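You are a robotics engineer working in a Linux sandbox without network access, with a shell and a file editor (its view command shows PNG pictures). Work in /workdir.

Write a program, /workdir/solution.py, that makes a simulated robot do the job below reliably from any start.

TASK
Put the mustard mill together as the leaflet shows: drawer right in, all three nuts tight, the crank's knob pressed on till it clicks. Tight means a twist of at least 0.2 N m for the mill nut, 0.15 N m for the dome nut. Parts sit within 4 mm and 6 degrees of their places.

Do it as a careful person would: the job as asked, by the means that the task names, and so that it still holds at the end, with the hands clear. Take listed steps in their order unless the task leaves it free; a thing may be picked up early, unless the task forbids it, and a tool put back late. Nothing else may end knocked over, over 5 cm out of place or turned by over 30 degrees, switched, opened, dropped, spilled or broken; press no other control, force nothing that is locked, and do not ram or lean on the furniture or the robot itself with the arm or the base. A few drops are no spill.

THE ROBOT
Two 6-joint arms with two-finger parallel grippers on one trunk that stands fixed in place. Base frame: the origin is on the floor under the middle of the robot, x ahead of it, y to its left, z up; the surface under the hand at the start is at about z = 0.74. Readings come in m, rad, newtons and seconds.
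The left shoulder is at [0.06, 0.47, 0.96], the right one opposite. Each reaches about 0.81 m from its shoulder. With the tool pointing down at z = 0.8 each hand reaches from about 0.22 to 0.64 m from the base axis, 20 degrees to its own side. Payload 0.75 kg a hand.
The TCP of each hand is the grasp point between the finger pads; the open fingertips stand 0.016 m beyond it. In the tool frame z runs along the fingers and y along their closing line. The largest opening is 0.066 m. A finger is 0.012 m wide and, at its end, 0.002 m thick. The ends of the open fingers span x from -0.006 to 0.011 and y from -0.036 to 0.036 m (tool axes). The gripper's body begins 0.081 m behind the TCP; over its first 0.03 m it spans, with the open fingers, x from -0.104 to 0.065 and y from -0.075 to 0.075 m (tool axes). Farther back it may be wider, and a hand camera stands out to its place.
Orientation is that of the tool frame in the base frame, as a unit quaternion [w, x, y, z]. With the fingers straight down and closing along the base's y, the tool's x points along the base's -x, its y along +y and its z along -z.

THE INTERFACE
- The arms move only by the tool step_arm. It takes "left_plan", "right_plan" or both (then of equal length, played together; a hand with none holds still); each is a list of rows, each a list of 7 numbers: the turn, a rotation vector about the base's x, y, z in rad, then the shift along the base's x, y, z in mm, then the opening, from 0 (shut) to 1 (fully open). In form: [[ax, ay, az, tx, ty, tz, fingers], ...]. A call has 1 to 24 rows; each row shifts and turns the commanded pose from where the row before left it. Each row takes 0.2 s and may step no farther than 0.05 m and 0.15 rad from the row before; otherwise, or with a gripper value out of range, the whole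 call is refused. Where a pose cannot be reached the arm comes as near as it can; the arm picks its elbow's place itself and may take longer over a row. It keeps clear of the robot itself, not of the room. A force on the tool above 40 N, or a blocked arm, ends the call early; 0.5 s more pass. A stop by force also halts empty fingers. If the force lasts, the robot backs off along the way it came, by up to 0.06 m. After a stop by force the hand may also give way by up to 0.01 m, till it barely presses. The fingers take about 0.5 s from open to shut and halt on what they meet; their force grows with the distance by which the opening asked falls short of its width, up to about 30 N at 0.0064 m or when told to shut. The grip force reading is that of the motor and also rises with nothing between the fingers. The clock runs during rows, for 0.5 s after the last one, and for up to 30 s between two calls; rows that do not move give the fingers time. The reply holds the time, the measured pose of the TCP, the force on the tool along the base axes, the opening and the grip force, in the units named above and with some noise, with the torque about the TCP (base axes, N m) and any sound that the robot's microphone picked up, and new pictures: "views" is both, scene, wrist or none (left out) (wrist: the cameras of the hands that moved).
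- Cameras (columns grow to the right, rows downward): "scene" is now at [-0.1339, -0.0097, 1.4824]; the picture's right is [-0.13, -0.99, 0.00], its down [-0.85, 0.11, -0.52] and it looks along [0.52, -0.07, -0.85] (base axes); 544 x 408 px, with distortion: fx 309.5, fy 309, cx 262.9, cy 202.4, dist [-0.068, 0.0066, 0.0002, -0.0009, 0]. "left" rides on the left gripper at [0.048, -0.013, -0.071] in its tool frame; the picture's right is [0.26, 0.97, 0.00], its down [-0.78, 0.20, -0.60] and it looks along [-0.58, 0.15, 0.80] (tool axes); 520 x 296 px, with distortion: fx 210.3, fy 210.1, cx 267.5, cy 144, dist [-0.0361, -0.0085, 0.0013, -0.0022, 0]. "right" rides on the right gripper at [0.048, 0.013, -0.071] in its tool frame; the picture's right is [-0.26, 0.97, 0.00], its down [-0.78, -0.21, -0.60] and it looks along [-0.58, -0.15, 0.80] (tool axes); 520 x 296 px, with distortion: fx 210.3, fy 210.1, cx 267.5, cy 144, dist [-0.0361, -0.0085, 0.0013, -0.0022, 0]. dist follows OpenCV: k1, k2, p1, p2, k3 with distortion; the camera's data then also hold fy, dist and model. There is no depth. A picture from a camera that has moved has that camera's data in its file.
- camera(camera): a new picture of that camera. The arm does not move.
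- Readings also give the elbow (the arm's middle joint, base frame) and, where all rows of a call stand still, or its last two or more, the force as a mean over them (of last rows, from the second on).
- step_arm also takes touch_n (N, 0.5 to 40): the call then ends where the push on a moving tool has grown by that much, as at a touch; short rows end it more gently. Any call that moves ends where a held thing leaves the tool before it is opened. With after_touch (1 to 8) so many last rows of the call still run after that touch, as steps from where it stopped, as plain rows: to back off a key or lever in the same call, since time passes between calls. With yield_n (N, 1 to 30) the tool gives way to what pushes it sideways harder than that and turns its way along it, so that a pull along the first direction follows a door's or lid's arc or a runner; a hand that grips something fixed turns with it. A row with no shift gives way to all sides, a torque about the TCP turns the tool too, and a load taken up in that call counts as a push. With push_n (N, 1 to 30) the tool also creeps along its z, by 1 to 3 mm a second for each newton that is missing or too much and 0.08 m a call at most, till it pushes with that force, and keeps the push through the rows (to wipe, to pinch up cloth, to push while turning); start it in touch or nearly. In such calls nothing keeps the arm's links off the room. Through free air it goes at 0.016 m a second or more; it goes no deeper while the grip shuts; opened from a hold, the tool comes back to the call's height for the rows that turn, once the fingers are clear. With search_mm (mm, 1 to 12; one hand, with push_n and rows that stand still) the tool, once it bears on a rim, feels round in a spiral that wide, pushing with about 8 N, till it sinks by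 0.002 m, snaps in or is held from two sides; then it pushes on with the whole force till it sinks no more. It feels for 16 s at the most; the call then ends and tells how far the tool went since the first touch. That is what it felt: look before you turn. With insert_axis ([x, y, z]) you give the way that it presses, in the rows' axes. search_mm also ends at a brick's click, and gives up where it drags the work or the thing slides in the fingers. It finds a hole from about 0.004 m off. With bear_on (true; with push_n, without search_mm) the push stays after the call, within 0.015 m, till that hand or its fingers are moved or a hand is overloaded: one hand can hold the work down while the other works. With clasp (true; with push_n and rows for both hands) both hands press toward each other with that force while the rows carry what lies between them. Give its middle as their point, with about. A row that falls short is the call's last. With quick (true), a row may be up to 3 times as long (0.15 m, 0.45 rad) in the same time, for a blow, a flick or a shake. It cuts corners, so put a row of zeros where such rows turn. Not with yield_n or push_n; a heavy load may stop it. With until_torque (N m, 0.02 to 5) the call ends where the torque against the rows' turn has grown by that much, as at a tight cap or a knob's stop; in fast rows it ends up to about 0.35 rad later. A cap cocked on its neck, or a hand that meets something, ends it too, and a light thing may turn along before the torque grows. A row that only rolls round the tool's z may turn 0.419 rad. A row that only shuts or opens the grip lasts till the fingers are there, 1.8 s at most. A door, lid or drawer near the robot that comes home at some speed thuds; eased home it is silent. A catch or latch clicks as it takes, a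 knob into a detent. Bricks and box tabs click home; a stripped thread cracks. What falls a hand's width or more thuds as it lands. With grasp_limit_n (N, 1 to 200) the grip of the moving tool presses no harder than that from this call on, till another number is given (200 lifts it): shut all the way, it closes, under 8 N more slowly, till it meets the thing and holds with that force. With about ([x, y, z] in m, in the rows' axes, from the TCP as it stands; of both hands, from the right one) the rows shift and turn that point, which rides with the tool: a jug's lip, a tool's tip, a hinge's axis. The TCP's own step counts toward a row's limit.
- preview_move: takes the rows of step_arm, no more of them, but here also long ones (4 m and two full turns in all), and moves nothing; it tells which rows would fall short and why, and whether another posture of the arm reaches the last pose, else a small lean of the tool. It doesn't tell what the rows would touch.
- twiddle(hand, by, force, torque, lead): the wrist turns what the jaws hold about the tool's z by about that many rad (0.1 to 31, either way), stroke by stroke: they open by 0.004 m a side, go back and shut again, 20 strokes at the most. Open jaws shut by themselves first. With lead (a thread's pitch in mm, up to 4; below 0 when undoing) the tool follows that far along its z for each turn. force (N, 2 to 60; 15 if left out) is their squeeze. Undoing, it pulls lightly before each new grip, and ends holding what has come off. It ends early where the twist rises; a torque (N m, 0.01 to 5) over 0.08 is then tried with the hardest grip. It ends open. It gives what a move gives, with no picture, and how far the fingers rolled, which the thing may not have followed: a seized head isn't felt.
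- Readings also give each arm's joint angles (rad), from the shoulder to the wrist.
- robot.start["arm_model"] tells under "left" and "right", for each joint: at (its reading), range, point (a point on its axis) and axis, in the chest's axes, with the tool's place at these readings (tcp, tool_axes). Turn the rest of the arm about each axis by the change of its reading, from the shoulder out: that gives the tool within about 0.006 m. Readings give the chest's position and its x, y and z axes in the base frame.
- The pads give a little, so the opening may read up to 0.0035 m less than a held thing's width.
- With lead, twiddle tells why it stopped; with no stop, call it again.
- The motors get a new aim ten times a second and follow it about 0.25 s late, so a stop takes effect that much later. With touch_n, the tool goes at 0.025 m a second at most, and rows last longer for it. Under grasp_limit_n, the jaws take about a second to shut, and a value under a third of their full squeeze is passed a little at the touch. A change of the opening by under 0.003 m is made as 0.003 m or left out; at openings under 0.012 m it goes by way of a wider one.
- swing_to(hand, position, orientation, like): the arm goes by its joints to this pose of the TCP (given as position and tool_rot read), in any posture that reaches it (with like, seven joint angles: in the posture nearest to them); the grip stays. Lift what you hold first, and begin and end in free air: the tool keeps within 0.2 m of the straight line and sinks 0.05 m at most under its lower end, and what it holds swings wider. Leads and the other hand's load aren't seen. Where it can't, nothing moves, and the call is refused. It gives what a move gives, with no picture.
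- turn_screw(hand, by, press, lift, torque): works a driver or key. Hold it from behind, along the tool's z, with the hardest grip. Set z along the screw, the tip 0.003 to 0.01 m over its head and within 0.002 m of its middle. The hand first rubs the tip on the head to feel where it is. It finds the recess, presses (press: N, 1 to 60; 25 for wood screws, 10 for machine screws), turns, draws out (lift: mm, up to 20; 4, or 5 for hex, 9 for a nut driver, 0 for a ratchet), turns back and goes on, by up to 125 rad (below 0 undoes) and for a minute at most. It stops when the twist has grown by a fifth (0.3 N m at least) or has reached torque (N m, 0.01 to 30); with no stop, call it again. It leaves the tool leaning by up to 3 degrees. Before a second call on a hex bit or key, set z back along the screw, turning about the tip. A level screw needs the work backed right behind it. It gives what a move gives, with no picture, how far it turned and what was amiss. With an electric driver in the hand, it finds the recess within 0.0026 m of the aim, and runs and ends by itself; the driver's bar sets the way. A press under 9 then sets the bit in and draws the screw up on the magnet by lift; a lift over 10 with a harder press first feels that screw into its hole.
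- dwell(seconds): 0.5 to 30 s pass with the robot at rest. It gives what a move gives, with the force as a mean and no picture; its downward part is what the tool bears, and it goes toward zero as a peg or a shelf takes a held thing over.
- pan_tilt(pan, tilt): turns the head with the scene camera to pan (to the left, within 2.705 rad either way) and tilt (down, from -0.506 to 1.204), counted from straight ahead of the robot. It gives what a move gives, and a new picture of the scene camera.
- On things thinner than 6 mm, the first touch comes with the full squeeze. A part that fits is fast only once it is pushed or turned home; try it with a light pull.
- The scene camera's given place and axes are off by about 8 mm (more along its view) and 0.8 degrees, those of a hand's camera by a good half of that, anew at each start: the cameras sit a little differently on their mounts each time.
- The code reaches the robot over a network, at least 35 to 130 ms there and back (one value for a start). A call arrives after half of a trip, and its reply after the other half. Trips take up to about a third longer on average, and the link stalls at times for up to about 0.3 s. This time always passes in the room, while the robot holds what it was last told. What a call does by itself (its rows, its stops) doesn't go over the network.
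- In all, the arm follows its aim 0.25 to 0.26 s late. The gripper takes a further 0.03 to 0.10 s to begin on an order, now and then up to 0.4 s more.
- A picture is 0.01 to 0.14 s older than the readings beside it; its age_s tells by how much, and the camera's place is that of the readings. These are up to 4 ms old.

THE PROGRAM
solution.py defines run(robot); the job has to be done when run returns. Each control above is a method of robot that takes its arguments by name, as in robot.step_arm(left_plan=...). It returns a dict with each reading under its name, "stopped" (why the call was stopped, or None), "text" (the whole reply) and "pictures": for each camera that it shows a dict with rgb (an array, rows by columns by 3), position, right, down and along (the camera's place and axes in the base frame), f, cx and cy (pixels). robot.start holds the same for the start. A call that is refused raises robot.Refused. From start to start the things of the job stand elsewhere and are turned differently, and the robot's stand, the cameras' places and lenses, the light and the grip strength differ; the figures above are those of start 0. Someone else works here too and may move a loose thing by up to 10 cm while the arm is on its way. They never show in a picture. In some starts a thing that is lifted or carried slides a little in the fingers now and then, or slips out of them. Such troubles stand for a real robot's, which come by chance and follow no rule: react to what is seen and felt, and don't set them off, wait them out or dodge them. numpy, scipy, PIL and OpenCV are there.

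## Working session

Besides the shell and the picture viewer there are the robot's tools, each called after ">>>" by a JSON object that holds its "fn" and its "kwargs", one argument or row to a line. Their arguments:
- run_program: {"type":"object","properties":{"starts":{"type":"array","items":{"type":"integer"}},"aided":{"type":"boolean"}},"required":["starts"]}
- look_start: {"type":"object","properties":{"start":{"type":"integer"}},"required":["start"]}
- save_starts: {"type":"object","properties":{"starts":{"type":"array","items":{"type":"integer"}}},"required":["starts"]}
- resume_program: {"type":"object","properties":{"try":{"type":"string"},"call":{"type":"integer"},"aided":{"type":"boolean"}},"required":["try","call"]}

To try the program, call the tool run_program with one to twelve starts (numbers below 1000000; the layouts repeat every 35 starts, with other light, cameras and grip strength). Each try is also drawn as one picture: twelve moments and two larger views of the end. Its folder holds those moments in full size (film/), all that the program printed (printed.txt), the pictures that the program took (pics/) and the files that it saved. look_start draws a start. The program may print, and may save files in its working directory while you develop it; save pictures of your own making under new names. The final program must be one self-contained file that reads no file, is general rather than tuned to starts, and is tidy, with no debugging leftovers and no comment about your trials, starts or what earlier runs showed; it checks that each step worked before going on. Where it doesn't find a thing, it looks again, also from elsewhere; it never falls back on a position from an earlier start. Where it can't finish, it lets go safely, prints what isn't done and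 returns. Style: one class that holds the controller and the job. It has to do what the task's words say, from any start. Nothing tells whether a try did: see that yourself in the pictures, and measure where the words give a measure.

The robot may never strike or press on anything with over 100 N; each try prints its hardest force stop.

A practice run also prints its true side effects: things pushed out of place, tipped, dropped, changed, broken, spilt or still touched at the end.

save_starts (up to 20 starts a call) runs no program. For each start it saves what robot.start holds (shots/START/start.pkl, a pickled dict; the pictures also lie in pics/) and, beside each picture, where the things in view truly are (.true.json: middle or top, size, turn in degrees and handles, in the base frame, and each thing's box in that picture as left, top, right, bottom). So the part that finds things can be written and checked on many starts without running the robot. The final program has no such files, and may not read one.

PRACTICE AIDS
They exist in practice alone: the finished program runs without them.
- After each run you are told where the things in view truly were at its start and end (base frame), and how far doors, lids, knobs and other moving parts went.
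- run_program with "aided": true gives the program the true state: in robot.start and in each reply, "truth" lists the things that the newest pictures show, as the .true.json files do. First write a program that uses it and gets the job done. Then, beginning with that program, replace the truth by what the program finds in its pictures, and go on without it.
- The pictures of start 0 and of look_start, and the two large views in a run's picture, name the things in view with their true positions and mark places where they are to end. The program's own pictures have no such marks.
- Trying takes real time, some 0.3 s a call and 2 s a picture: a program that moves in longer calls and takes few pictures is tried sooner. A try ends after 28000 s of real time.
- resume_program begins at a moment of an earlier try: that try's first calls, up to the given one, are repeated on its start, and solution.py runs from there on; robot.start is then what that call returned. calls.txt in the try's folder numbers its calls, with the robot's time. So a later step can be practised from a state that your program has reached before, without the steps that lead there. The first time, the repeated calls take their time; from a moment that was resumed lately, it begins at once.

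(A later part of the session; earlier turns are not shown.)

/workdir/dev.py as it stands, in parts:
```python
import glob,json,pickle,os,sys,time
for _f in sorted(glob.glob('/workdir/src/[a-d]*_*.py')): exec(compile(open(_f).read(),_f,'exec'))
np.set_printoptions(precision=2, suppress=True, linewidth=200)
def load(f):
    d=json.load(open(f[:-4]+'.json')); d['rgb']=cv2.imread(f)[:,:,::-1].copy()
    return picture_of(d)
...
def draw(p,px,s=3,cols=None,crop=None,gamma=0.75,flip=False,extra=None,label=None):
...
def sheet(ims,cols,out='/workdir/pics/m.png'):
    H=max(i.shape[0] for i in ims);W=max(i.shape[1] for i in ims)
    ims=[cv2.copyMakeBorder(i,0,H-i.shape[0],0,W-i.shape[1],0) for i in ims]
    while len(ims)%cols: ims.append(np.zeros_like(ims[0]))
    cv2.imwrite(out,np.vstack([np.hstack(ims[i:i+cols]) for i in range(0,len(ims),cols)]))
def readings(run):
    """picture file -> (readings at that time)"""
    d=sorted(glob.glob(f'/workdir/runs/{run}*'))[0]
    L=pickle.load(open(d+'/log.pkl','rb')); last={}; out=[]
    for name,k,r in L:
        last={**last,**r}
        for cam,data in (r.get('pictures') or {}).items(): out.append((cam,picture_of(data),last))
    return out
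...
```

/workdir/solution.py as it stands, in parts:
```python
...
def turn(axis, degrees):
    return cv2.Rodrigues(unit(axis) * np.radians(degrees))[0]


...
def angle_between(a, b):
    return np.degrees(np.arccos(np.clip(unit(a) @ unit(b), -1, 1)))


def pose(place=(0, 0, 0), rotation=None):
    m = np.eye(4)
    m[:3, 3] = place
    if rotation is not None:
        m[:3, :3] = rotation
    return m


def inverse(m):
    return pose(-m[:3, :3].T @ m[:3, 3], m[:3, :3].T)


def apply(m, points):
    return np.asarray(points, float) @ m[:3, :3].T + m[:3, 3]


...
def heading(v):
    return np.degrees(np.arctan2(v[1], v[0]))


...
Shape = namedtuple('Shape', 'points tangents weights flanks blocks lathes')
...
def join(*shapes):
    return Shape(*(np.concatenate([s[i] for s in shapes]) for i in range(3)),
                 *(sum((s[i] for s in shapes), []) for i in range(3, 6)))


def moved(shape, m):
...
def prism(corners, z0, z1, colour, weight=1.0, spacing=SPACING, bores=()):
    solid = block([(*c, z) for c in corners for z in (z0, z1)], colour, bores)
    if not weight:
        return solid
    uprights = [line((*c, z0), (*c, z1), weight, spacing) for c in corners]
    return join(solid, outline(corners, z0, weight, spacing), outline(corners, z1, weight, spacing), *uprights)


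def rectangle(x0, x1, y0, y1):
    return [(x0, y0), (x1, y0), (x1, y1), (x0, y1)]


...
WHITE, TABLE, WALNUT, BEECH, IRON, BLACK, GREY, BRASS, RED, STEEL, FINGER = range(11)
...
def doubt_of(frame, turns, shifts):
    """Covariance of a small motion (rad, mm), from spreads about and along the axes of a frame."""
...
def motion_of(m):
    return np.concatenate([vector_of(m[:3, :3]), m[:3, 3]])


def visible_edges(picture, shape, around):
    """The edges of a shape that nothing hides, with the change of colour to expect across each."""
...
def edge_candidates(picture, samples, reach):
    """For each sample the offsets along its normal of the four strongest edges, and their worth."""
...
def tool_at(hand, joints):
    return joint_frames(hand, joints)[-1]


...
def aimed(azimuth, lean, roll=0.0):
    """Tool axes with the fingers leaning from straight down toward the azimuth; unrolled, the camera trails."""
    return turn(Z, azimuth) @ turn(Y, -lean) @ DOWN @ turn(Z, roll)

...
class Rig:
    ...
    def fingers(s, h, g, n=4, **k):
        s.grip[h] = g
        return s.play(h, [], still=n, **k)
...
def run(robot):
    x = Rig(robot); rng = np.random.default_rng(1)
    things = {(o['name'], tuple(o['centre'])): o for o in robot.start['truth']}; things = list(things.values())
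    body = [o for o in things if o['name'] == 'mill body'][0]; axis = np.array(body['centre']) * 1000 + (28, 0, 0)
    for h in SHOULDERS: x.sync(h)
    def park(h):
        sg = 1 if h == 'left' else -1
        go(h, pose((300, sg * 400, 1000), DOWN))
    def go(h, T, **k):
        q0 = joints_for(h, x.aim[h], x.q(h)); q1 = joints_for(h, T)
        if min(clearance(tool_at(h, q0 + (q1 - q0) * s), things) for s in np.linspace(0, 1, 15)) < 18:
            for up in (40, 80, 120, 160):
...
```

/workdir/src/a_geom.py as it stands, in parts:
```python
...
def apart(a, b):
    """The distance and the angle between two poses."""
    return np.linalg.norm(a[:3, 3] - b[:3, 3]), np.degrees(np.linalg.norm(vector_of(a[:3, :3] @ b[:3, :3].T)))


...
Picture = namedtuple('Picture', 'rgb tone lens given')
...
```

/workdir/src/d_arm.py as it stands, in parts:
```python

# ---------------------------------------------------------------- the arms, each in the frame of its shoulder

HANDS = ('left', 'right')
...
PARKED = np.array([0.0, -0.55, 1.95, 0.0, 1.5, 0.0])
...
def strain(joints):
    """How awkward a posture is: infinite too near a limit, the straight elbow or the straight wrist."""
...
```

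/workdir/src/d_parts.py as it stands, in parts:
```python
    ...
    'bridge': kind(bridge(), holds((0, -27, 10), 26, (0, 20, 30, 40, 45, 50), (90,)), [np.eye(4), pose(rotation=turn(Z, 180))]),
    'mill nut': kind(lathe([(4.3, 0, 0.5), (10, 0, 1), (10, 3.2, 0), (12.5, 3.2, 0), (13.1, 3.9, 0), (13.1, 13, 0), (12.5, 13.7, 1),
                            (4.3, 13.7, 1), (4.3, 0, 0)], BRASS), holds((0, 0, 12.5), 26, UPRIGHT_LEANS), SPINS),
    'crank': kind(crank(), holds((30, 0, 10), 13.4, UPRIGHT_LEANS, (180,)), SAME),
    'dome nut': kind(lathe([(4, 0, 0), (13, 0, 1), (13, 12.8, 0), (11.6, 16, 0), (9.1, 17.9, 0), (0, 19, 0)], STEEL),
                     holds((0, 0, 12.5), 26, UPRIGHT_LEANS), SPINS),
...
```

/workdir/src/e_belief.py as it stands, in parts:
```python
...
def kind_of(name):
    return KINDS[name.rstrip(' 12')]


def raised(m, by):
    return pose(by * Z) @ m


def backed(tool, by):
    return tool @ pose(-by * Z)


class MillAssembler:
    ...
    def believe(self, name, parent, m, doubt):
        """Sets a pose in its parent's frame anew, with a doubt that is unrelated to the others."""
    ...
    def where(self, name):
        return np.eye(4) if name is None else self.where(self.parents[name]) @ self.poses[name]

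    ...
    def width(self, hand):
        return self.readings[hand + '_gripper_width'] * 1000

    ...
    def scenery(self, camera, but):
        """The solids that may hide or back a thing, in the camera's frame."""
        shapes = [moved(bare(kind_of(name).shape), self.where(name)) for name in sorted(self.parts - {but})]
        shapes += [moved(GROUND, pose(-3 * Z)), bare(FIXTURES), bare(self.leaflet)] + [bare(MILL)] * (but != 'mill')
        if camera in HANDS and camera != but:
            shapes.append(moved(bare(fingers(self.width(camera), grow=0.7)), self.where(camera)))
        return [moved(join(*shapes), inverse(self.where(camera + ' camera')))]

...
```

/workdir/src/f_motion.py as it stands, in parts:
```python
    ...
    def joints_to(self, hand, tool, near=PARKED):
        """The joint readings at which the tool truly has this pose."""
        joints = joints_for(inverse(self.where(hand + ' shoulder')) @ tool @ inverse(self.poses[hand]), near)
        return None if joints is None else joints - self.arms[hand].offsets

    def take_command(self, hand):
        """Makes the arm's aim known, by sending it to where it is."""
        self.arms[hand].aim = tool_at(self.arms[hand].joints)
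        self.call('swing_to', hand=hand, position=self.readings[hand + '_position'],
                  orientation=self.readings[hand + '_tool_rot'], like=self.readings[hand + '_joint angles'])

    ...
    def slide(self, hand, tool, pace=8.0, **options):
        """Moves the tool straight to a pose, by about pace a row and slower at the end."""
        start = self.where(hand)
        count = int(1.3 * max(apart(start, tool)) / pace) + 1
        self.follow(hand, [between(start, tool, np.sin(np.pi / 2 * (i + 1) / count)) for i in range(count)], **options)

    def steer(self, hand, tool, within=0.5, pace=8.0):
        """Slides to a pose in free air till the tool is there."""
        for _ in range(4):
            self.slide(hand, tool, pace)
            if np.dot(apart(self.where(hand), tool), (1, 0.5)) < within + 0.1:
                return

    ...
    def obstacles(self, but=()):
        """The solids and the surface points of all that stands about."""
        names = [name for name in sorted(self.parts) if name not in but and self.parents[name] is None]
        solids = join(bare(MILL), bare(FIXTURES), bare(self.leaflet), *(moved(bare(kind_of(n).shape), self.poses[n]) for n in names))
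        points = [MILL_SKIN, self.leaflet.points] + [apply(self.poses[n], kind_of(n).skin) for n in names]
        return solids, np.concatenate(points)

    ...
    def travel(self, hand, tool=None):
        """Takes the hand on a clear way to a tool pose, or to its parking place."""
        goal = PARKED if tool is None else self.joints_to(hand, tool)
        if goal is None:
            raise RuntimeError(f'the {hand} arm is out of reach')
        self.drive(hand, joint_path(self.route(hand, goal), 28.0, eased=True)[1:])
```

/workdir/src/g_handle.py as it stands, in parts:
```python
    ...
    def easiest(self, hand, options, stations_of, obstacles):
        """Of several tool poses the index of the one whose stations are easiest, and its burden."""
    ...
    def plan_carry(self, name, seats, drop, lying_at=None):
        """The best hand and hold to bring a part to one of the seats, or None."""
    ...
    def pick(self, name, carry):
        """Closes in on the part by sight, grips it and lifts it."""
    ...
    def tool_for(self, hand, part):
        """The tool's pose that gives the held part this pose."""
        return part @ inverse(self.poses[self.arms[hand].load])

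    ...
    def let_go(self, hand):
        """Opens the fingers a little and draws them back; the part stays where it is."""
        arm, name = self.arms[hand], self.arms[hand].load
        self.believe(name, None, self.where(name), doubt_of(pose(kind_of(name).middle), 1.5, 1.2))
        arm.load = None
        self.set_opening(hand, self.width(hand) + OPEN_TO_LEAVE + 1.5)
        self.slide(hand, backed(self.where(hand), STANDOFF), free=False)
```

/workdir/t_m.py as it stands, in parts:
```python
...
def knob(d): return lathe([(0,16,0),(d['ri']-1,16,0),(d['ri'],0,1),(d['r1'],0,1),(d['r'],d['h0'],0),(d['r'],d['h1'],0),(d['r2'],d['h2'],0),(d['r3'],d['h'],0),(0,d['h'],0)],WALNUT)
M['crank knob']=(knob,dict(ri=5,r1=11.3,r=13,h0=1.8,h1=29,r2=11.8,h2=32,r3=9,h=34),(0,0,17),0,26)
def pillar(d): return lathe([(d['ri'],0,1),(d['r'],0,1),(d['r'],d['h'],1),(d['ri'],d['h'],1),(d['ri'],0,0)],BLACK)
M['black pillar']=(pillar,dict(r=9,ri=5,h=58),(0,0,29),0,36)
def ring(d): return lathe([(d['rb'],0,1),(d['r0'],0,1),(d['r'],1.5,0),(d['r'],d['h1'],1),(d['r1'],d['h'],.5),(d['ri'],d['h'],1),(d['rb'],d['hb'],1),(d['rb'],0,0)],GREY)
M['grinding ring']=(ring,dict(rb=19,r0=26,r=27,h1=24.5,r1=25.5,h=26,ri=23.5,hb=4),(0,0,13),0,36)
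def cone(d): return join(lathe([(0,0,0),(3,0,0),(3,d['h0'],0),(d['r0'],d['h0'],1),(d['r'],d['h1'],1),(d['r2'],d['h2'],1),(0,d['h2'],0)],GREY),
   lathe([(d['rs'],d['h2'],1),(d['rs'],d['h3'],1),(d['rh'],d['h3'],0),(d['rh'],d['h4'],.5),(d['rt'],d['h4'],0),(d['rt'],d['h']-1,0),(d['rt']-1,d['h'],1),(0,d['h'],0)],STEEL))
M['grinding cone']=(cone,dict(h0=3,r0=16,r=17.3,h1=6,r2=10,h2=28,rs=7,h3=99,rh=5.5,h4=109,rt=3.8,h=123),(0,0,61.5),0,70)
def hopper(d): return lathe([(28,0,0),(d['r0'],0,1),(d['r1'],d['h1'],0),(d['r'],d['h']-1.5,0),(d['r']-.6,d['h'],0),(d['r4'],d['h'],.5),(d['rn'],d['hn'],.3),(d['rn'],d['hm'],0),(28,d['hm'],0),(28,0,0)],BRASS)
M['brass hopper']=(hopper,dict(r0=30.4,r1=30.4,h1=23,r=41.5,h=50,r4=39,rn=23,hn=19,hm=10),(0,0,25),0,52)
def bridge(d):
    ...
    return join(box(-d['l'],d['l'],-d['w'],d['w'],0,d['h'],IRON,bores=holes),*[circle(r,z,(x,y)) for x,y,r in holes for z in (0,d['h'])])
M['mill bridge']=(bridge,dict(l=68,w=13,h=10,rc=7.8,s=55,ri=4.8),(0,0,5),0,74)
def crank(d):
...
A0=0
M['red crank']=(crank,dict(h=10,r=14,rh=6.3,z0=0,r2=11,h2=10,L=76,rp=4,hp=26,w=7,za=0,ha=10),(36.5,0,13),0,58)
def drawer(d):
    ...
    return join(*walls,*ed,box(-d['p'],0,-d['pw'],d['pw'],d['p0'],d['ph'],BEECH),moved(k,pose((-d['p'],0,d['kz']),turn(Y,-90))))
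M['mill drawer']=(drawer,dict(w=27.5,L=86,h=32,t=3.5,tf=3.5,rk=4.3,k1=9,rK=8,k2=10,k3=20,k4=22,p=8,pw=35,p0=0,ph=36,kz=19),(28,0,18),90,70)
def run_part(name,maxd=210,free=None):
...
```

```bash
cd /workdir && cat > x_dev.py <<'E'


import pickle, time, os, traceback
np.set_printoptions(precision=1, suppress=True, linewidth=200)
TRUTH_NAMES = {'mill drawer': 'drawer', 'grinding ring': 'ring', 'grinding cone': 'cone', 'brass hopper': 'hopper', 'black pillar': 'pillar',
               'mill bridge': 'bridge', 'mill nut': 'mill nut', 'red crank': 'crank', 'dome nut': 'dome nut', 'crank knob': 'knob'}
class Dev(MillAssembler):
    calls = 0; shots = 0; loud = True
    def say(s, *a):
        print(f'[{s.calls} {s.readings["clock"]:.0f}s]', *a)
    def call(s, control, **k):
        s.calls += 1
        r = super().call(control, **k)
        extra = {key: v for key, v in r.items() if not key.startswith(('left_', 'right_', 'chest', 'head', 'left joints', 'right joints')) and key not in ('clock', 'text', 'pictures', 'truth', 'taken') and v}
        if extra: s.say('REPLY', extra)
        return r
    def snap(s, camera):
        s.shots += 1
        return super().snap(camera)
    def measure(s, camera, picture, name):
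        out = super().measure(camera, picture, name); s._found = out[0]
        return out
    def observe(s, camera, picture, name):
        before = inverse(s.where(camera + ' camera')) @ s.where(name)
        around = s.scenery(camera, name)
        shape = MILL_ON_BOARD if name == 'mill' else fingers(s.width(name), BLACK) if name in HANDS else kind_of(name).shape
        ok = super().observe(camera, picture, name); f = s._found
        mid = pose(kind_of(name).middle if name in s.parts else TOP * Z * (name == 'mill'))
        d = apart(before @ mid, f.view @ mid)
        if f.count: s._line.append(f'{name}{"" if ok else "!"} {f.match:.2f}/{f.count:.0f} {d[0]:.1f}mm {d[1]:.1f}d')
        sm = visible_edges(picture, moved(shape, f.view), around)
        if len(sm.points):
            pl, w = edge_candidates(picture, sm, 2)
            s._dots.append((sm.pixels, (np.minimum(2 * w, 1) * np.exp(-.5 * (pl / .8) ** 2)).max(1)))
        s._pic = picture
        return ok
    _line = []; _dots = []
    def flush(s, camera):
        if s.loud: s.say('look', camera[0], '; '.join(s._line))
        if s._dots:
            pickle.dump((s._pic.rgb.astype(np.uint8), s._dots, '; '.join(s._line)), open(f'fit_{s.calls:04d}.pkl', 'wb'))
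        s._line = []; s._dots = []
    def look(s, hand, *names, **k):
        s._line = []; s._dots = []
        seen = super().look(hand, *names, **k); s.flush(hand)
        return seen
    def drive(s, hand, path, **k):
        super().drive(hand, path, **k)
        if s.loud > 1:
            a = s.arms[hand]; e = s.where(hand + ' shoulder')[:3, :3] @ (tool_at(a.joints)[:3, 3] - tool_at(path[-1])[:3, 3])
            s.say('  drive', hand[0], len(path), 'miss', e, 'q', (a.joints - path[-1]) * 1000, 'side', a.sides.astype(int), 'F', np.array(s.readings[hand + '_force']))
    def checkpoint(s, tag):
        d = {k: v for k, v in s.__dict__.items() if k not in ('robot', '_pic', '_found', '_dots', '_line')}
        d['leaflet'] = tuple(s.leaflet); d['readings'] = {k: v for k, v in s.readings.items() if k != 'pictures'}
        pickle.dump(d, open(f'ck_{tag}.pkl', 'wb')); s.say('CHECKPOINT', tag, 'call', s.calls, 'shots', s.shots, 'cpu', round(time.process_time()))
    @classmethod
    def restore(cls, robot, path):
        s = cls.__new__(cls); s.__dict__.update(pickle.load(open(path, 'rb'))); s.leaflet = Shape(*s.leaflet); s.robot = robot
        s.readings.update(robot.start); s.calls = 0
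        return s
    def true(s, name):
        want = [k for k, v in TRUTH_NAMES.items() if v == name.rstrip(' 12')][0]
        c = apply(s.where(name), kind_of(name).middle)
        os_ = [(np.array(o['centre']) * 1000 - s.axis, o) for o in s.readings.get('truth', []) if o['name'] == want]
        if not os_: return None
        p, o = min(os_, key=lambda a: np.linalg.norm(a[0] - c))
        return f'{name}: true {p} yaw {o["yaw"]} tilt {o["tilt"]} | believed {c} tilt {angle_between(s.where(name)[:3, 2], Z):.1f} yaw {heading(s.where(name)[:3, 0]):.0f}'
    def from_truth(s, things):
        body = [o for o in things if o['name'] == 'mill body'][0]
        s.axis = np.array([body['centre'][0] * 1000 + 28, body['centre'][1] * 1000, 748])
        s.believe('base', None, pose(-s.axis), doubt_of(np.eye(4), 0.2, 2))
        s.guesses = {}
        for o in things:
            c = np.array(o['centre']) * 1000 - s.axis
            if 'leaflet' in o['name']:
                s.leaflet = moved(prism(rectangle(-210, 210, -97, 97), -8, 257, STEEL, spacing=10), pose(c * (1, 1, 0), turn(Z, o['yaw'])))
            if o['name'] not in TRUTH_NAMES: continue
            name = TRUTH_NAMES[o['name']]
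            if name in ('pillar', 'mill nut'): name += ' 2' if name + ' 1' in s.parts else ' 1'
            R = turn(Z, o['yaw'] + (90 if name in ('drawer', 'bridge') else 0)); opts = [R]
            if o['tilt'] > 80: opts = [R @ turn(X, 90), R @ turn(X, -90)]
            elif o['tilt']: opts = [R @ turn(a, g * o['tilt']) for a in (Y, X) for g in (-1, 1)]
            mid = kind_of(name).middle
            s.guesses[name] = [pose(c, r) @ pose(-mid) for r in opts]
            s.parts.add(name); s.believe(name, None, s.guesses[name][0], doubt_of(pose(mid), 1.5, 1.5))
    def sort_out(s, name):
        if len(s.guesses[name]) < 2: return
        mid = kind_of(name).middle; c = apply(s.where(name), mid); hand = 'left' if c[1] > 0 else 'right'
        best = s.guesses[name][0]
        opts = [backed(pose(c, aimed(az, lean)), 70) for az in range(0, 360, 15) for lean in (15, 30)]
        i, cost = s.easiest(hand, opts, lambda t: [(t, 66)], s.obstacles())
        s.arms[hand].opening = WIDEST; s.travel(hand, opts[i]); s.look(hand); p = s._pic; sc = []
        for g in s.guesses[name]:
            s.believe(name, None, g, doubt_of(pose(mid), 1.5, 1.5)); sc.append(s.measure(hand, p, name)[0].match)
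        s.say('sort out', name, np.array(sc) * 100)
        s.believe(name, None, s.guesses[name][int(np.argmax(sc))], doubt_of(pose(mid), 1.5, 1.5)); s.look(hand, name)
    def begin(s):
        s.from_truth(s.robot.start['truth'])
        for h in HANDS: s.take_command(h)
        for h in HANDS: s.travel(h)
        for h in HANDS:
            sg = 1 if h == 'left' else -1
            for at, az, lean in (((-120, sg * 120, 190), -sg * 45, 15), ((-130, sg * 40, 130), -sg * 20, 30)):
                if strain(s.joints_to(h, pose(at, aimed(az, lean)))) < 99:
                    s.travel(h, pose(at, aimed(az, lean))); s.look(h)
            s.travel(h)
    def fetch(s, name, seats, drop):
        t = time.process_time(); c = s.plan_carry(name, seats, drop)
        if c is None: raise RuntimeError('no plan ' + name)
        T = c.seat @ c.hold.tool; P = s.where(name) @ c.taken.tool
        s.say('plan', name, c.hand, f'cost {c.cost:.1f} pick az {heading(P[:3, 2]):.0f} lean {angle_between(P[:3, 2], -Z):.0f} place az {heading(T[:3, 2]):.0f} lean {angle_between(T[:3, 2], -Z):.0f}', f'{time.process_time() - t:.1f}s')
        for h in HANDS:
            if h != c.hand and np.abs(s.arms[h].joints - PARKED).max() > .2: s.travel(h)
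        s.pick(name, c)
        s.say('width', s.width(c.hand), 'in hand', motion_of(pose(-PAD) @ s.poses[name] @ c.hold.tool @ pose(PAD)) * (57, 57, 57, 1, 1, 1))
        return c
    def lower(s, c, name, seat, heights, marks=(), free=1):
        for i, h in enumerate(heights):
            s.slide(c.hand, s.tool_for(c.hand, raised(seat, h)), pace=5, free=i < free)
            s.say(f'lower to {h}: off', s.where(name)[:3, 3] - raised(seat, h)[:3, 3], f'tilt {angle_between(s.where(name)[:3, 2], Z):.1f}', 'F', np.array(s.readings[c.hand + '_force']))
    def hover(s, c, name, seat, height, marks=()):
        s.travel(c.hand, s.tool_for(c.hand, raised(seat(), height + 12)))
        for h in (5, 0):
            s.look(c.hand, *marks); s.steer(c.hand, s.tool_for(c.hand, raised(seat(), height + h)))
        s.look(c.hand, *marks); s.say(s.true(name))
    def leave(s, c, name):
        s.let_go(c.hand); s.look(c.hand, name); s.say(s.true(name)); s.checkpoint(name.replace(' ', ''))
E
cat > mk.sh <<'E'
cat src/[a-k]*_*.py x_dev.py $1 > solution.py
E
sed -i "s#src/\[a-d\]\*_\*.py#src/[a-d]*_*.py#" dev.py
cat > e3.py <<'E'
def run(robot):
    print(os.getcwd(), os.path.exists('/workdir/dev.py'))
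    s = Dev(robot); s.loud = 2
    try:
        s.begin(); s.checkpoint('begin')
        seat = pose((FRONT, 0, SOLE))
        c = s.fetch('drawer', [pose((-95, 0, 3)) @ seat], 40)
        s.hover(c, 'drawer', lambda: pose((-95, 0, 0)) @ seat, 3)
        for x in (-80, -40, -10, -3, 3):
            s.slide(c.hand, s.tool_for(c.hand, pose((x, 0, 2 if x < -20 else .5)) @ seat), free=x < -20); s.say(x, s.where('drawer')[:3, 3])
        s.leave(c, 'drawer')
        c = s.fetch('ring', [pose(Z * RECESS)], 100)
        s.hover(c, 'ring', lambda: c.seat, 12)
        s.lower(c, 'ring', c.seat, (10, 4, -1))
        s.leave(c, 'ring')
    except Exception: traceback.print_exc(file=__import__('sys').stdout)
E
sh mk.sh e3.py && python3 -c "import solution"
```

```text
(no output)
```

>>> {"fn": "run_program", "kwargs": {
  "starts": [4],
  "aided": true
}}

```text
start 4: the program ran to its end; ended at 74 s after 44 calls; force stops 1, the hardest at 40 N; side effects: mill drawer is still touched; picture: runs/012_start4/film.png
truly, at the start (base frame, m): mill drawer middle [0.414, 0.133, 0.766], turned -90.0 degrees; grinding ring middle [0.376, -0.18, 0.761], turned -64.0 degrees; grinding cone middle [0.371, -0.066, 0.809], turned -7.0 degrees; brass hopper middle [0.599, 0.148, 0.773], turned -94.0 degrees; black pillar middle [0.616, -0.249, 0.777], turned -176.0 degrees; black pillar middle [0.6, -0.172, 0.777], turned -165.0 degrees; mill bridge middle [0.51, 0.273, 0.76], turned -90.0 degrees; red crank middle [0.36, 0.263, 0.761], turned -117.0 degrees; mill nut middle [0.51, -0.252, 0.755], turned -90.0 degrees; mill nut middle [0.542, -0.369, 0.755], turned -83.0 degrees; dome nut middle [0.459, -0.244, 0.757], turned -10.0 degrees; crank knob middle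 [0.373, -0.282, 0.761], turned -84.0 degrees; mill work board middle [0.49, -0.017, 0.752], turned -90.0 degrees; mill body middle [0.532, -0.017, 0.821], turned -90.0 degrees
truly, at the end (base frame, m): mill drawer middle [0.448, -0.036, 0.779], turned -74.0 degrees; grinding ring middle [0.376, -0.18, 0.761], turned -64.0 degrees; grinding cone middle [0.372, -0.135, 0.777], turned -3.0 degrees; brass hopper middle [0.599, 0.148, 0.773], turned -94.0 degrees; black pillar middle [0.616, -0.249, 0.777], turned -176.0 degrees; black pillar middle [0.6, -0.172, 0.777], turned -165.0 degrees; mill bridge middle [0.51, 0.273, 0.76], turned -90.0 degrees; red crank middle [0.36, 0.263, 0.761], turned -117.0 degrees; mill nut middle [0.51, -0.252, 0.755], turned -90.0 degrees; mill nut middle [0.542, -0.369, 0.755], turned -83.0 degrees; dome nut middle [0.459, -0.244, 0.757], turned -10.0 degrees; crank knob middle [0.373, -0.283, 0.761], turned -84.0 degrees; mill work board middle [0.49, -0.017, 0.752], turned -90.0 degrees; mill body middle [0.532, -0.017, 0.821], turned -90.0 degrees; mustard mill leaflet middle [0.802, -0.038, 0.873], turned -88.0 degrees
F [-3.8 13.6  3.4]
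[38 68s]   drive l 1 miss [-0.2 -0.7  0.2] q [-1.5  2.1 -3.6  2.2  2.7  2.1] side [-1  1 -1  1  1 -1] F [-1.   8.3  2.5]
[39 68s]   drive l 1 miss [-0.5 -0.7  1.8] q [-0.6 -3.5 -0.5 -3.6  0.  -2. ] side [ 1 -1  1 -1 -1 -1] F [  5.  -15.3  -8. ]
[40 69s]   drive l 1 miss [ 0.2  1.1 -0.3] q [ 1.9 -2.1  3.3 -4.2 -1.7 -1.9] side [ 1  1  1  1 -1  1] F [-1.5  1.6  3. ]
[41 69s] look l drawer 0.65/163 1.5mm 0.8d; mill 0.69/146 0.8mm 0.3d
[41 69s] drawer: true [-122.    2.   35.] yaw -88.0 tilt 5 | believed [-116.7    0.4   28.3] tilt 0.1 yaw -0
[42 71s]   drive l 3 miss [-0.7  0.9  0.4] q [-0.1 -4.9  7.3 -1.  -1.6 -0.8] side [ 1  1 -1 -1  1  1] F [-5.9 14.5  3.6]
[42 71s] -80 [-131.2    1.    10.4]
[43 73s]   drive l 7 miss [-37.9 -19.7  -4.7] q [-68.8  -1.    9.4 -19.4   8.7  -4.7] side [ 1  1 -1 -1 -1  1] F [-20.3  19.2   7.2]
[43 73s] -40 [-128.5  -21.1    4.9]
[44 74s] REPLY {'stopped': 'stopped in row 7 (left hand): the force on the tool passed its limit at 40 N (the readings are from after the stop); the commanded pose is now the measured one', 'stops so far': '1, the hardest at 40 N', 'stopped in row 7 (left hand)': 'the force on the tool passed its limit at 40 N (the readings are from after the stop); the commanded pose is now the measured one'}
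Traceback (most recent call last):
  File "solution.py", line 1207, in run
    s.slide(c.hand, s.tool_for(c.hand, pose((x, 0, 2 if x < -20 else .5)) @ seat), free=x < -20); s.say(x, s.where('drawer')[:3, 3])
    ~~~~~~~^^^^^^^^^^^^^^^^^^^^^^^^^^^^^^^^^^^^^^^^^^^^^^^^^^^^^^^^^^^^^^^^^^^^^^^^^^^^^^^^^^^^^
  File "solution.py", line 925, in slide
    self.follow(hand, [between(start, tool, np.sin(np.pi / 2 * (i + 1) / count)) for i in range(count)], **options)
    ~~~~~~~~~~~^^^^^^^^^^^^^^^^^^^^^^^^^^^^^^^^^^^^^^^^^^^^^^^^^^^^^^^^^^^^^^^^^^^^^^^^^^^^^^^^^^^^^^^^^^^^^^^^^^^^
  File "solution.py", line 919, in follow
    self.drive(hand, path[1:], **options)
    ~~~~~~~~~~^^^^^^^^^^^^^^^^^^^^^^^^^^^
  File "solution.py", line 1118, in drive
    super().drive(hand, path, **k)
    ~~~~~~~~~~~~~^^^^^^^^^^^^^^^^^
  File "solution.py", line 907, in drive
    self.send(hand, aims)
    ~~~~~~~~~^^^^^^^^^^^^
  File "solution.py", line 890, in send
    raise RuntimeError(f'the {hand} arm was stopped: {stopped}')
RuntimeError: the left arm was stopped: stopped in row 7 (left hand): the force on the tool passed its limit at 40 N (the readings are from after the stop); the commanded pose is now the measured one
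```

```bash
cd /workdir && head -48 runs/012_start4/printed.txt | cut -c1-200; ls runs/012_start4 | head -40 | tr '\n' ' '
```

```text
/workdir/runs/012_start4 True
[3 5s]   drive l 16 miss [-0.7  0.1 -1. ] q [-3.2 -0.9  3.5  4.3  0.5  1.1] side [ 1 -1  1  1 -1  1] F [ 5.8 -2.1  4.5]
[4 10s]   drive r 20 miss [ 0.8 -1.1 -0.3] q [-3.9  5.7 -3.5 -0.8  2.8 -6. ] side [-1 -1  1  0 -1 -1] F [5.4 2.6 5.6]
[5 15s]   drive l 23 miss [-0.3 -1.2  2.4] q [-0.6 -5.3  2.  -4.4 -5.4  7.4] side [-1  1 -1 -1 -1  1] F [-8.3 10.2 -0.8]
[6 15s] look l left 0.89/152 3.4mm 0.6d; mill 0.77/392 7.0mm 2.7d
[7 18s]   drive l 9 miss [ 1.7 -2.1  2.4] q [ -1.    1.3  -6.8   8.8  -3.2 -14.1] side [-1  1 -1  1 -1 -1] F [-1.1  3.2  3.1]
[8 18s] look l left 0.91/152 0.0mm 0.0d; mill 0.76/397 2.1mm 0.4d
[10 25s]   drive l 29 miss [-0.4  0.4 -0.7] q [ 6.   5.5 -2.9 -5.1  8.4  3.7] side [ 1 -1  1 -1  1  1] F [ 6.5 -1.5  4.3]
[11 30s]   drive r 21 miss [0.8 0.6 0.6] q [-0.9 -0.  -1.   2.5 -3.7 -1.6] side [ 1  1 -1  1 -1 -1] F [-8.4 -8.2 -0.5]
[12 30s] look r right 0.86/145 6.6mm 0.5d; mill 0.71/385 5.6mm 2.7d
[13 33s]   drive r 10 miss [-2.9 -2.2 -3.1] q [ 1.  -1.8 10.6  5.8  1.7 -1.9] side [ 1  1  1 -1 -1  1] F [ 0.3 -0.4  4. ]
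[14 33s] look r right 0.92/145 0.0mm 0.1d; mill 0.75/404 1.2mm 0.4d
[16 40s]   drive r 27 miss [-0.4  0.8  2.5] q [10.6 -4.6 -4.3 -8.6  1.9 10.1] side [-1 -1  1  1  1 -1] F [5.8 2.3 5.5]
[16 40s] CHECKPOINT begin call 16 shots 4 cpu 2
[16 40s] plan drawer left cost 2.8 pick az 0 lean 40 place az 0 lean 40 0.0s
[18 46s]   drive l 28 miss [-1.1  1.5 -2.1] q [-2.1  4.5  0.3 -6.4  5.5  5.6] side [-1  1  1  1 -1 -1] F [ 2.3 -2.8  4.2]
[19 46s] look l left 0.92/147 0.1mm 0.2d; mill 0.71/125 3.4mm 0.7d; drawer 0.75/210 2.2mm 1.6d
[20 48s]   drive l 5 miss [-1.7 -1.  -0.5] q [-4.4  1.4 -1.7 -6.2  1.1  8.1] side [ 1  1 -1  1 -1 -1] F [-4.3  7.4  5.7]
[21 49s]   drive l 1 miss [ 0.3 -1.7  2.1] q [-0.4 -4.6  0.3  7.1 -2.9 -9.5] side [ 1 -1  1  1 -1 -1] F [ 2.6 -9.4 -6.8]
[22 50s]   drive l 1 miss [-0.4  0.9  0. ] q [ 1.7 -3.2  3.  -5.1 -3.7 -0.1] side [ 1  1  1 -1  1  1] F [ 0.3 -1.5  3. ]
[23 50s] look l left 0.81/147 0.2mm 0.1d; mill 0.75/91 0.8mm 0.4d; drawer 0.74/222 0.3mm 0.1d
[24 51s]   drive l 3 miss [-0.8  1.8 -1.8] q [-0.   2.1  4.3  0.6 -0.1 -3.5] side [ 1  1 -1  1 -1 -1] F [-4.2  6.   5.5]
[25 52s]   drive l 1 miss [ 0.  -0.2 -0.4] q [ 0.4  1.3 -2.  -4.4 -0.7  1.1] side [ 1  1 -1  1 -1 -1] F [-3.9  5.7  5.1]
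[27 55s]   drive l 5 miss [ 0.8  2.4 -0.3] q [ 4.6 -2.6  6.9  6.9 -3.2 -3.3] side [ 1 -1  1 -1  1  1] F [ 3.5 -7.  -7.6]
[28 55s] look l drawer 0.73/177 1.4mm 0.4d; mill 0.76/122 1.2mm 0.6d
[28 55s] width 16.8 in hand [ 0.   0.1 -0.4 -0.5  0.1 -1.3]
[30 62s]   drive l 31 miss [ 0.9  1.5 -2.2] q [ 0.1  7.1 -3.7  5.7  8.4  0.5] side [ 1  1 -1  1 -1 -1] F [-5.6 12.6  4.3]
[31 62s] look l drawer 0.71/168 4.4mm 6.7d; mill 0.70/210 1.3mm 0.6d
[32 64s]   drive l 1 miss [-0.5 -0.9 -0.1] q [  1.7  -4.1   4.6  -5.8 -12.3   4.8] side [-1  1  1  1 -1 -1] F [ 0.5 -2.1  2.6]
[33 64s]   drive l 1 miss [ 0.4  0.8 -0.6] q [  0.2  -0.6   6.7  10.5  -3.  -12.4] side [-1  1 -1  1  1 -1] F [-3.  11.7  3.1]
[34 65s]   drive l 1 miss [1.  0.5 0. ] q [ 0.5  4.4 -7.9 -1.8  9.5  1.5] side [-1  1 -1 -1  1  1] F [-4.9 14.1  3.1]
[35 66s]   drive l 1 miss [ 0.7 -0.7 -0.7] q [ 0.7  4.1 -5.6 -0.1  0.2  2.3] side [-1 -1  1  1 -1 -1] F [  3.6 -10.6  -8.2]
[36 66s] look l drawer 0.73/165 3.0mm 1.8d; mill 0.73/165 0.2mm 0.1d
[37 67s]   drive l 1 miss [ 1.8  0.6 -0.2] q [ 4.6 -0.8  0.4 -2.5 -4.8  5.2] side [-1  1 -1 -1  1  1] F [-3.8 13.6  3.4]
[38 68s]   drive l 1 miss [-0.2 -0.7  0.2] q [-1.5  2.1 -3.6  2.2  2.7  2.1] side [-1  1 -1  1  1 -1] F [-1.   8.3  2.5]
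[39 68s]   drive l 1 miss [-0.5 -0.7  1.8] q [-0.6 -3.5 -0.5 -3.6  0.  -2. ] side [ 1 -1  1 -1 -1 -1] F [  5.  -15.3  -8. ]
[40 69s]   drive l 1 miss [ 0.2  1.1 -0.3] q [ 1.9 -2.1  3.3 -4.2 -1.7 -1.9] side [ 1  1  1  1 -1  1] F [-1.5  1.6  3. ]
[41 69s] look l drawer 0.65/163 1.5mm 0.8d; mill 0.69/146 0.8mm 0.3d
[41 69s] drawer: true [-122.    2.   35.] yaw -88.0 tilt 5 | believed [-116.7    0.4   28.3] tilt 0.1 yaw -0
[42 71s]   drive l 3 miss [-0.7  0.9  0.4] q [-0.1 -4.9  7.3 -1.  -1.6 -0.8] side [ 1  1 -1 -1  1  1] F [-5.9 14.5  3.6]
[42 71s] -80 [-131.2    1.    10.4]
[43 73s]   drive l 7 miss [-37.9 -19.7  -4.7] q [-68.8  -1.    9.4 -19.4   8.7  -4.7] side [ 1  1 -1 -1 -1  1] F [-20.3  19.2   7.2]
[43 73s] -40 [-128.5  -21.1    4.9]
[44 74s] REPLY {'stopped': 'stopped in row 7 (left hand): the force on the tool passed its limit at 40 N (the readings are from after the stop); the commanded pose is now the measured one', 'stops so 
Traceback (most recent call last):
  File "solution.py", line 1207, in run
    s.slide(c.hand, s.tool_for(c.hand, pose((x, 0, 2 if x < -20 else .5)) @ seat), free=x < -20); s.say(x, s.where('drawer')[:3, 3])
    ~~~~~~~^^^^^^^^^^^^^^^^^^^^^^^^^^^^^^^^^^^^^^^^^^^^^^^^^^^^^^^^^^^^^^^^^^^^^^^^^^^^^^^^^^^^^
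calls.txt ck_begin.pkl film film.png fit_0006.pkl fit_0008.pkl fit_0012.pkl fit_0014.pkl fit_0019.pkl fit_0023.pkl fit_0028.pkl fit_0031.pkl fit_0036.pkl fit_0041.pkl pics printed.txt solution.py 
```

View /workdir/runs/012_start4/film.png

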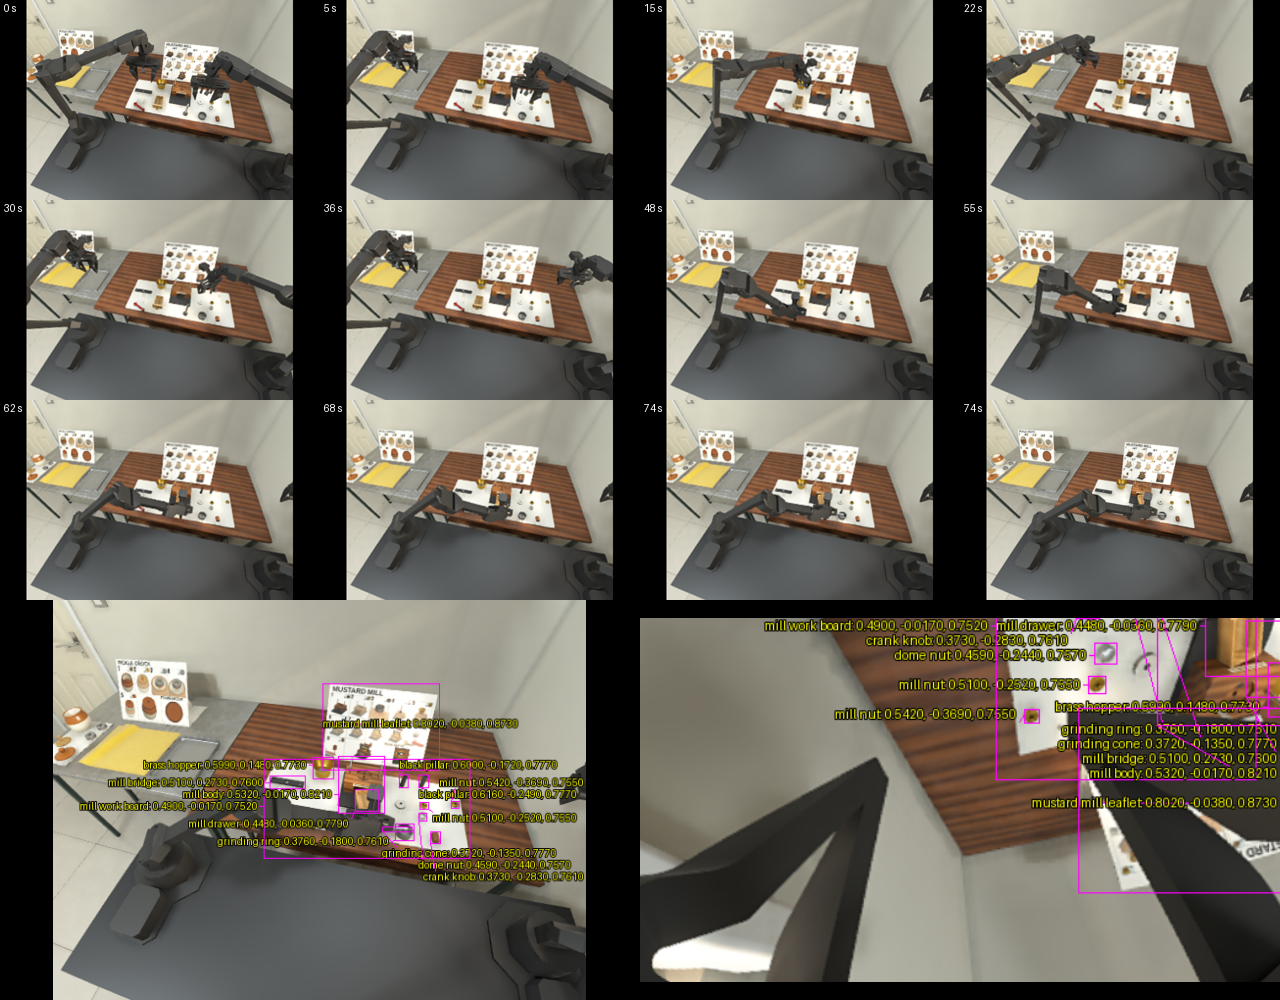

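```bash
cd /workdir && cat > fits.py <<'E'
# usage: fits.py run n1 n2 ... [-s scale] [-c cols] [-z x0,y0,x1,y1]
exec(open('/workdir/dev.py').read())
a=sys.argv[1:]; opt={'-s':'1.3','-c':'2','-z':None}
for k in opt:
    if k in a: i=a.index(k); opt[k]=a[i+1]; del a[i:i+2]
raw='-r' in a
if raw: a.remove('-r')
d=sorted(glob.glob(f'/workdir/runs/{a[0]}*'))[0]; ims=[]
for n in a[1:]:
    if ':' in n: r,n=n.split(':'); d=sorted(glob.glob(f'/workdir/runs/{r}*'))[0]
    rgb,dots,label=pickle.load(open(f'{d}/fit_{int(n):04d}.pkl','rb'))
    px=np.concatenate([p for p,f in dots]); f=np.concatenate([f for p,f in dots])
    if raw: px=px[:0]
    crop=None if opt['-z'] is None else tuple(map(int,opt['-z'].split(',')))
    ims.append(draw(Picture(rgb.astype(np.float32),None,None,None),px,s=float(opt['-s']),cols=[(0,255*min(1,2*x),255*min(1,2-2*x)) for x in f],crop=crop,flip=rgb.shape[0]<300,label=n+' '+label))
sheet(ims,int(opt['-c']))
E
python3 fits.py 012 28 31 36 41
```

```text
(no output)
```

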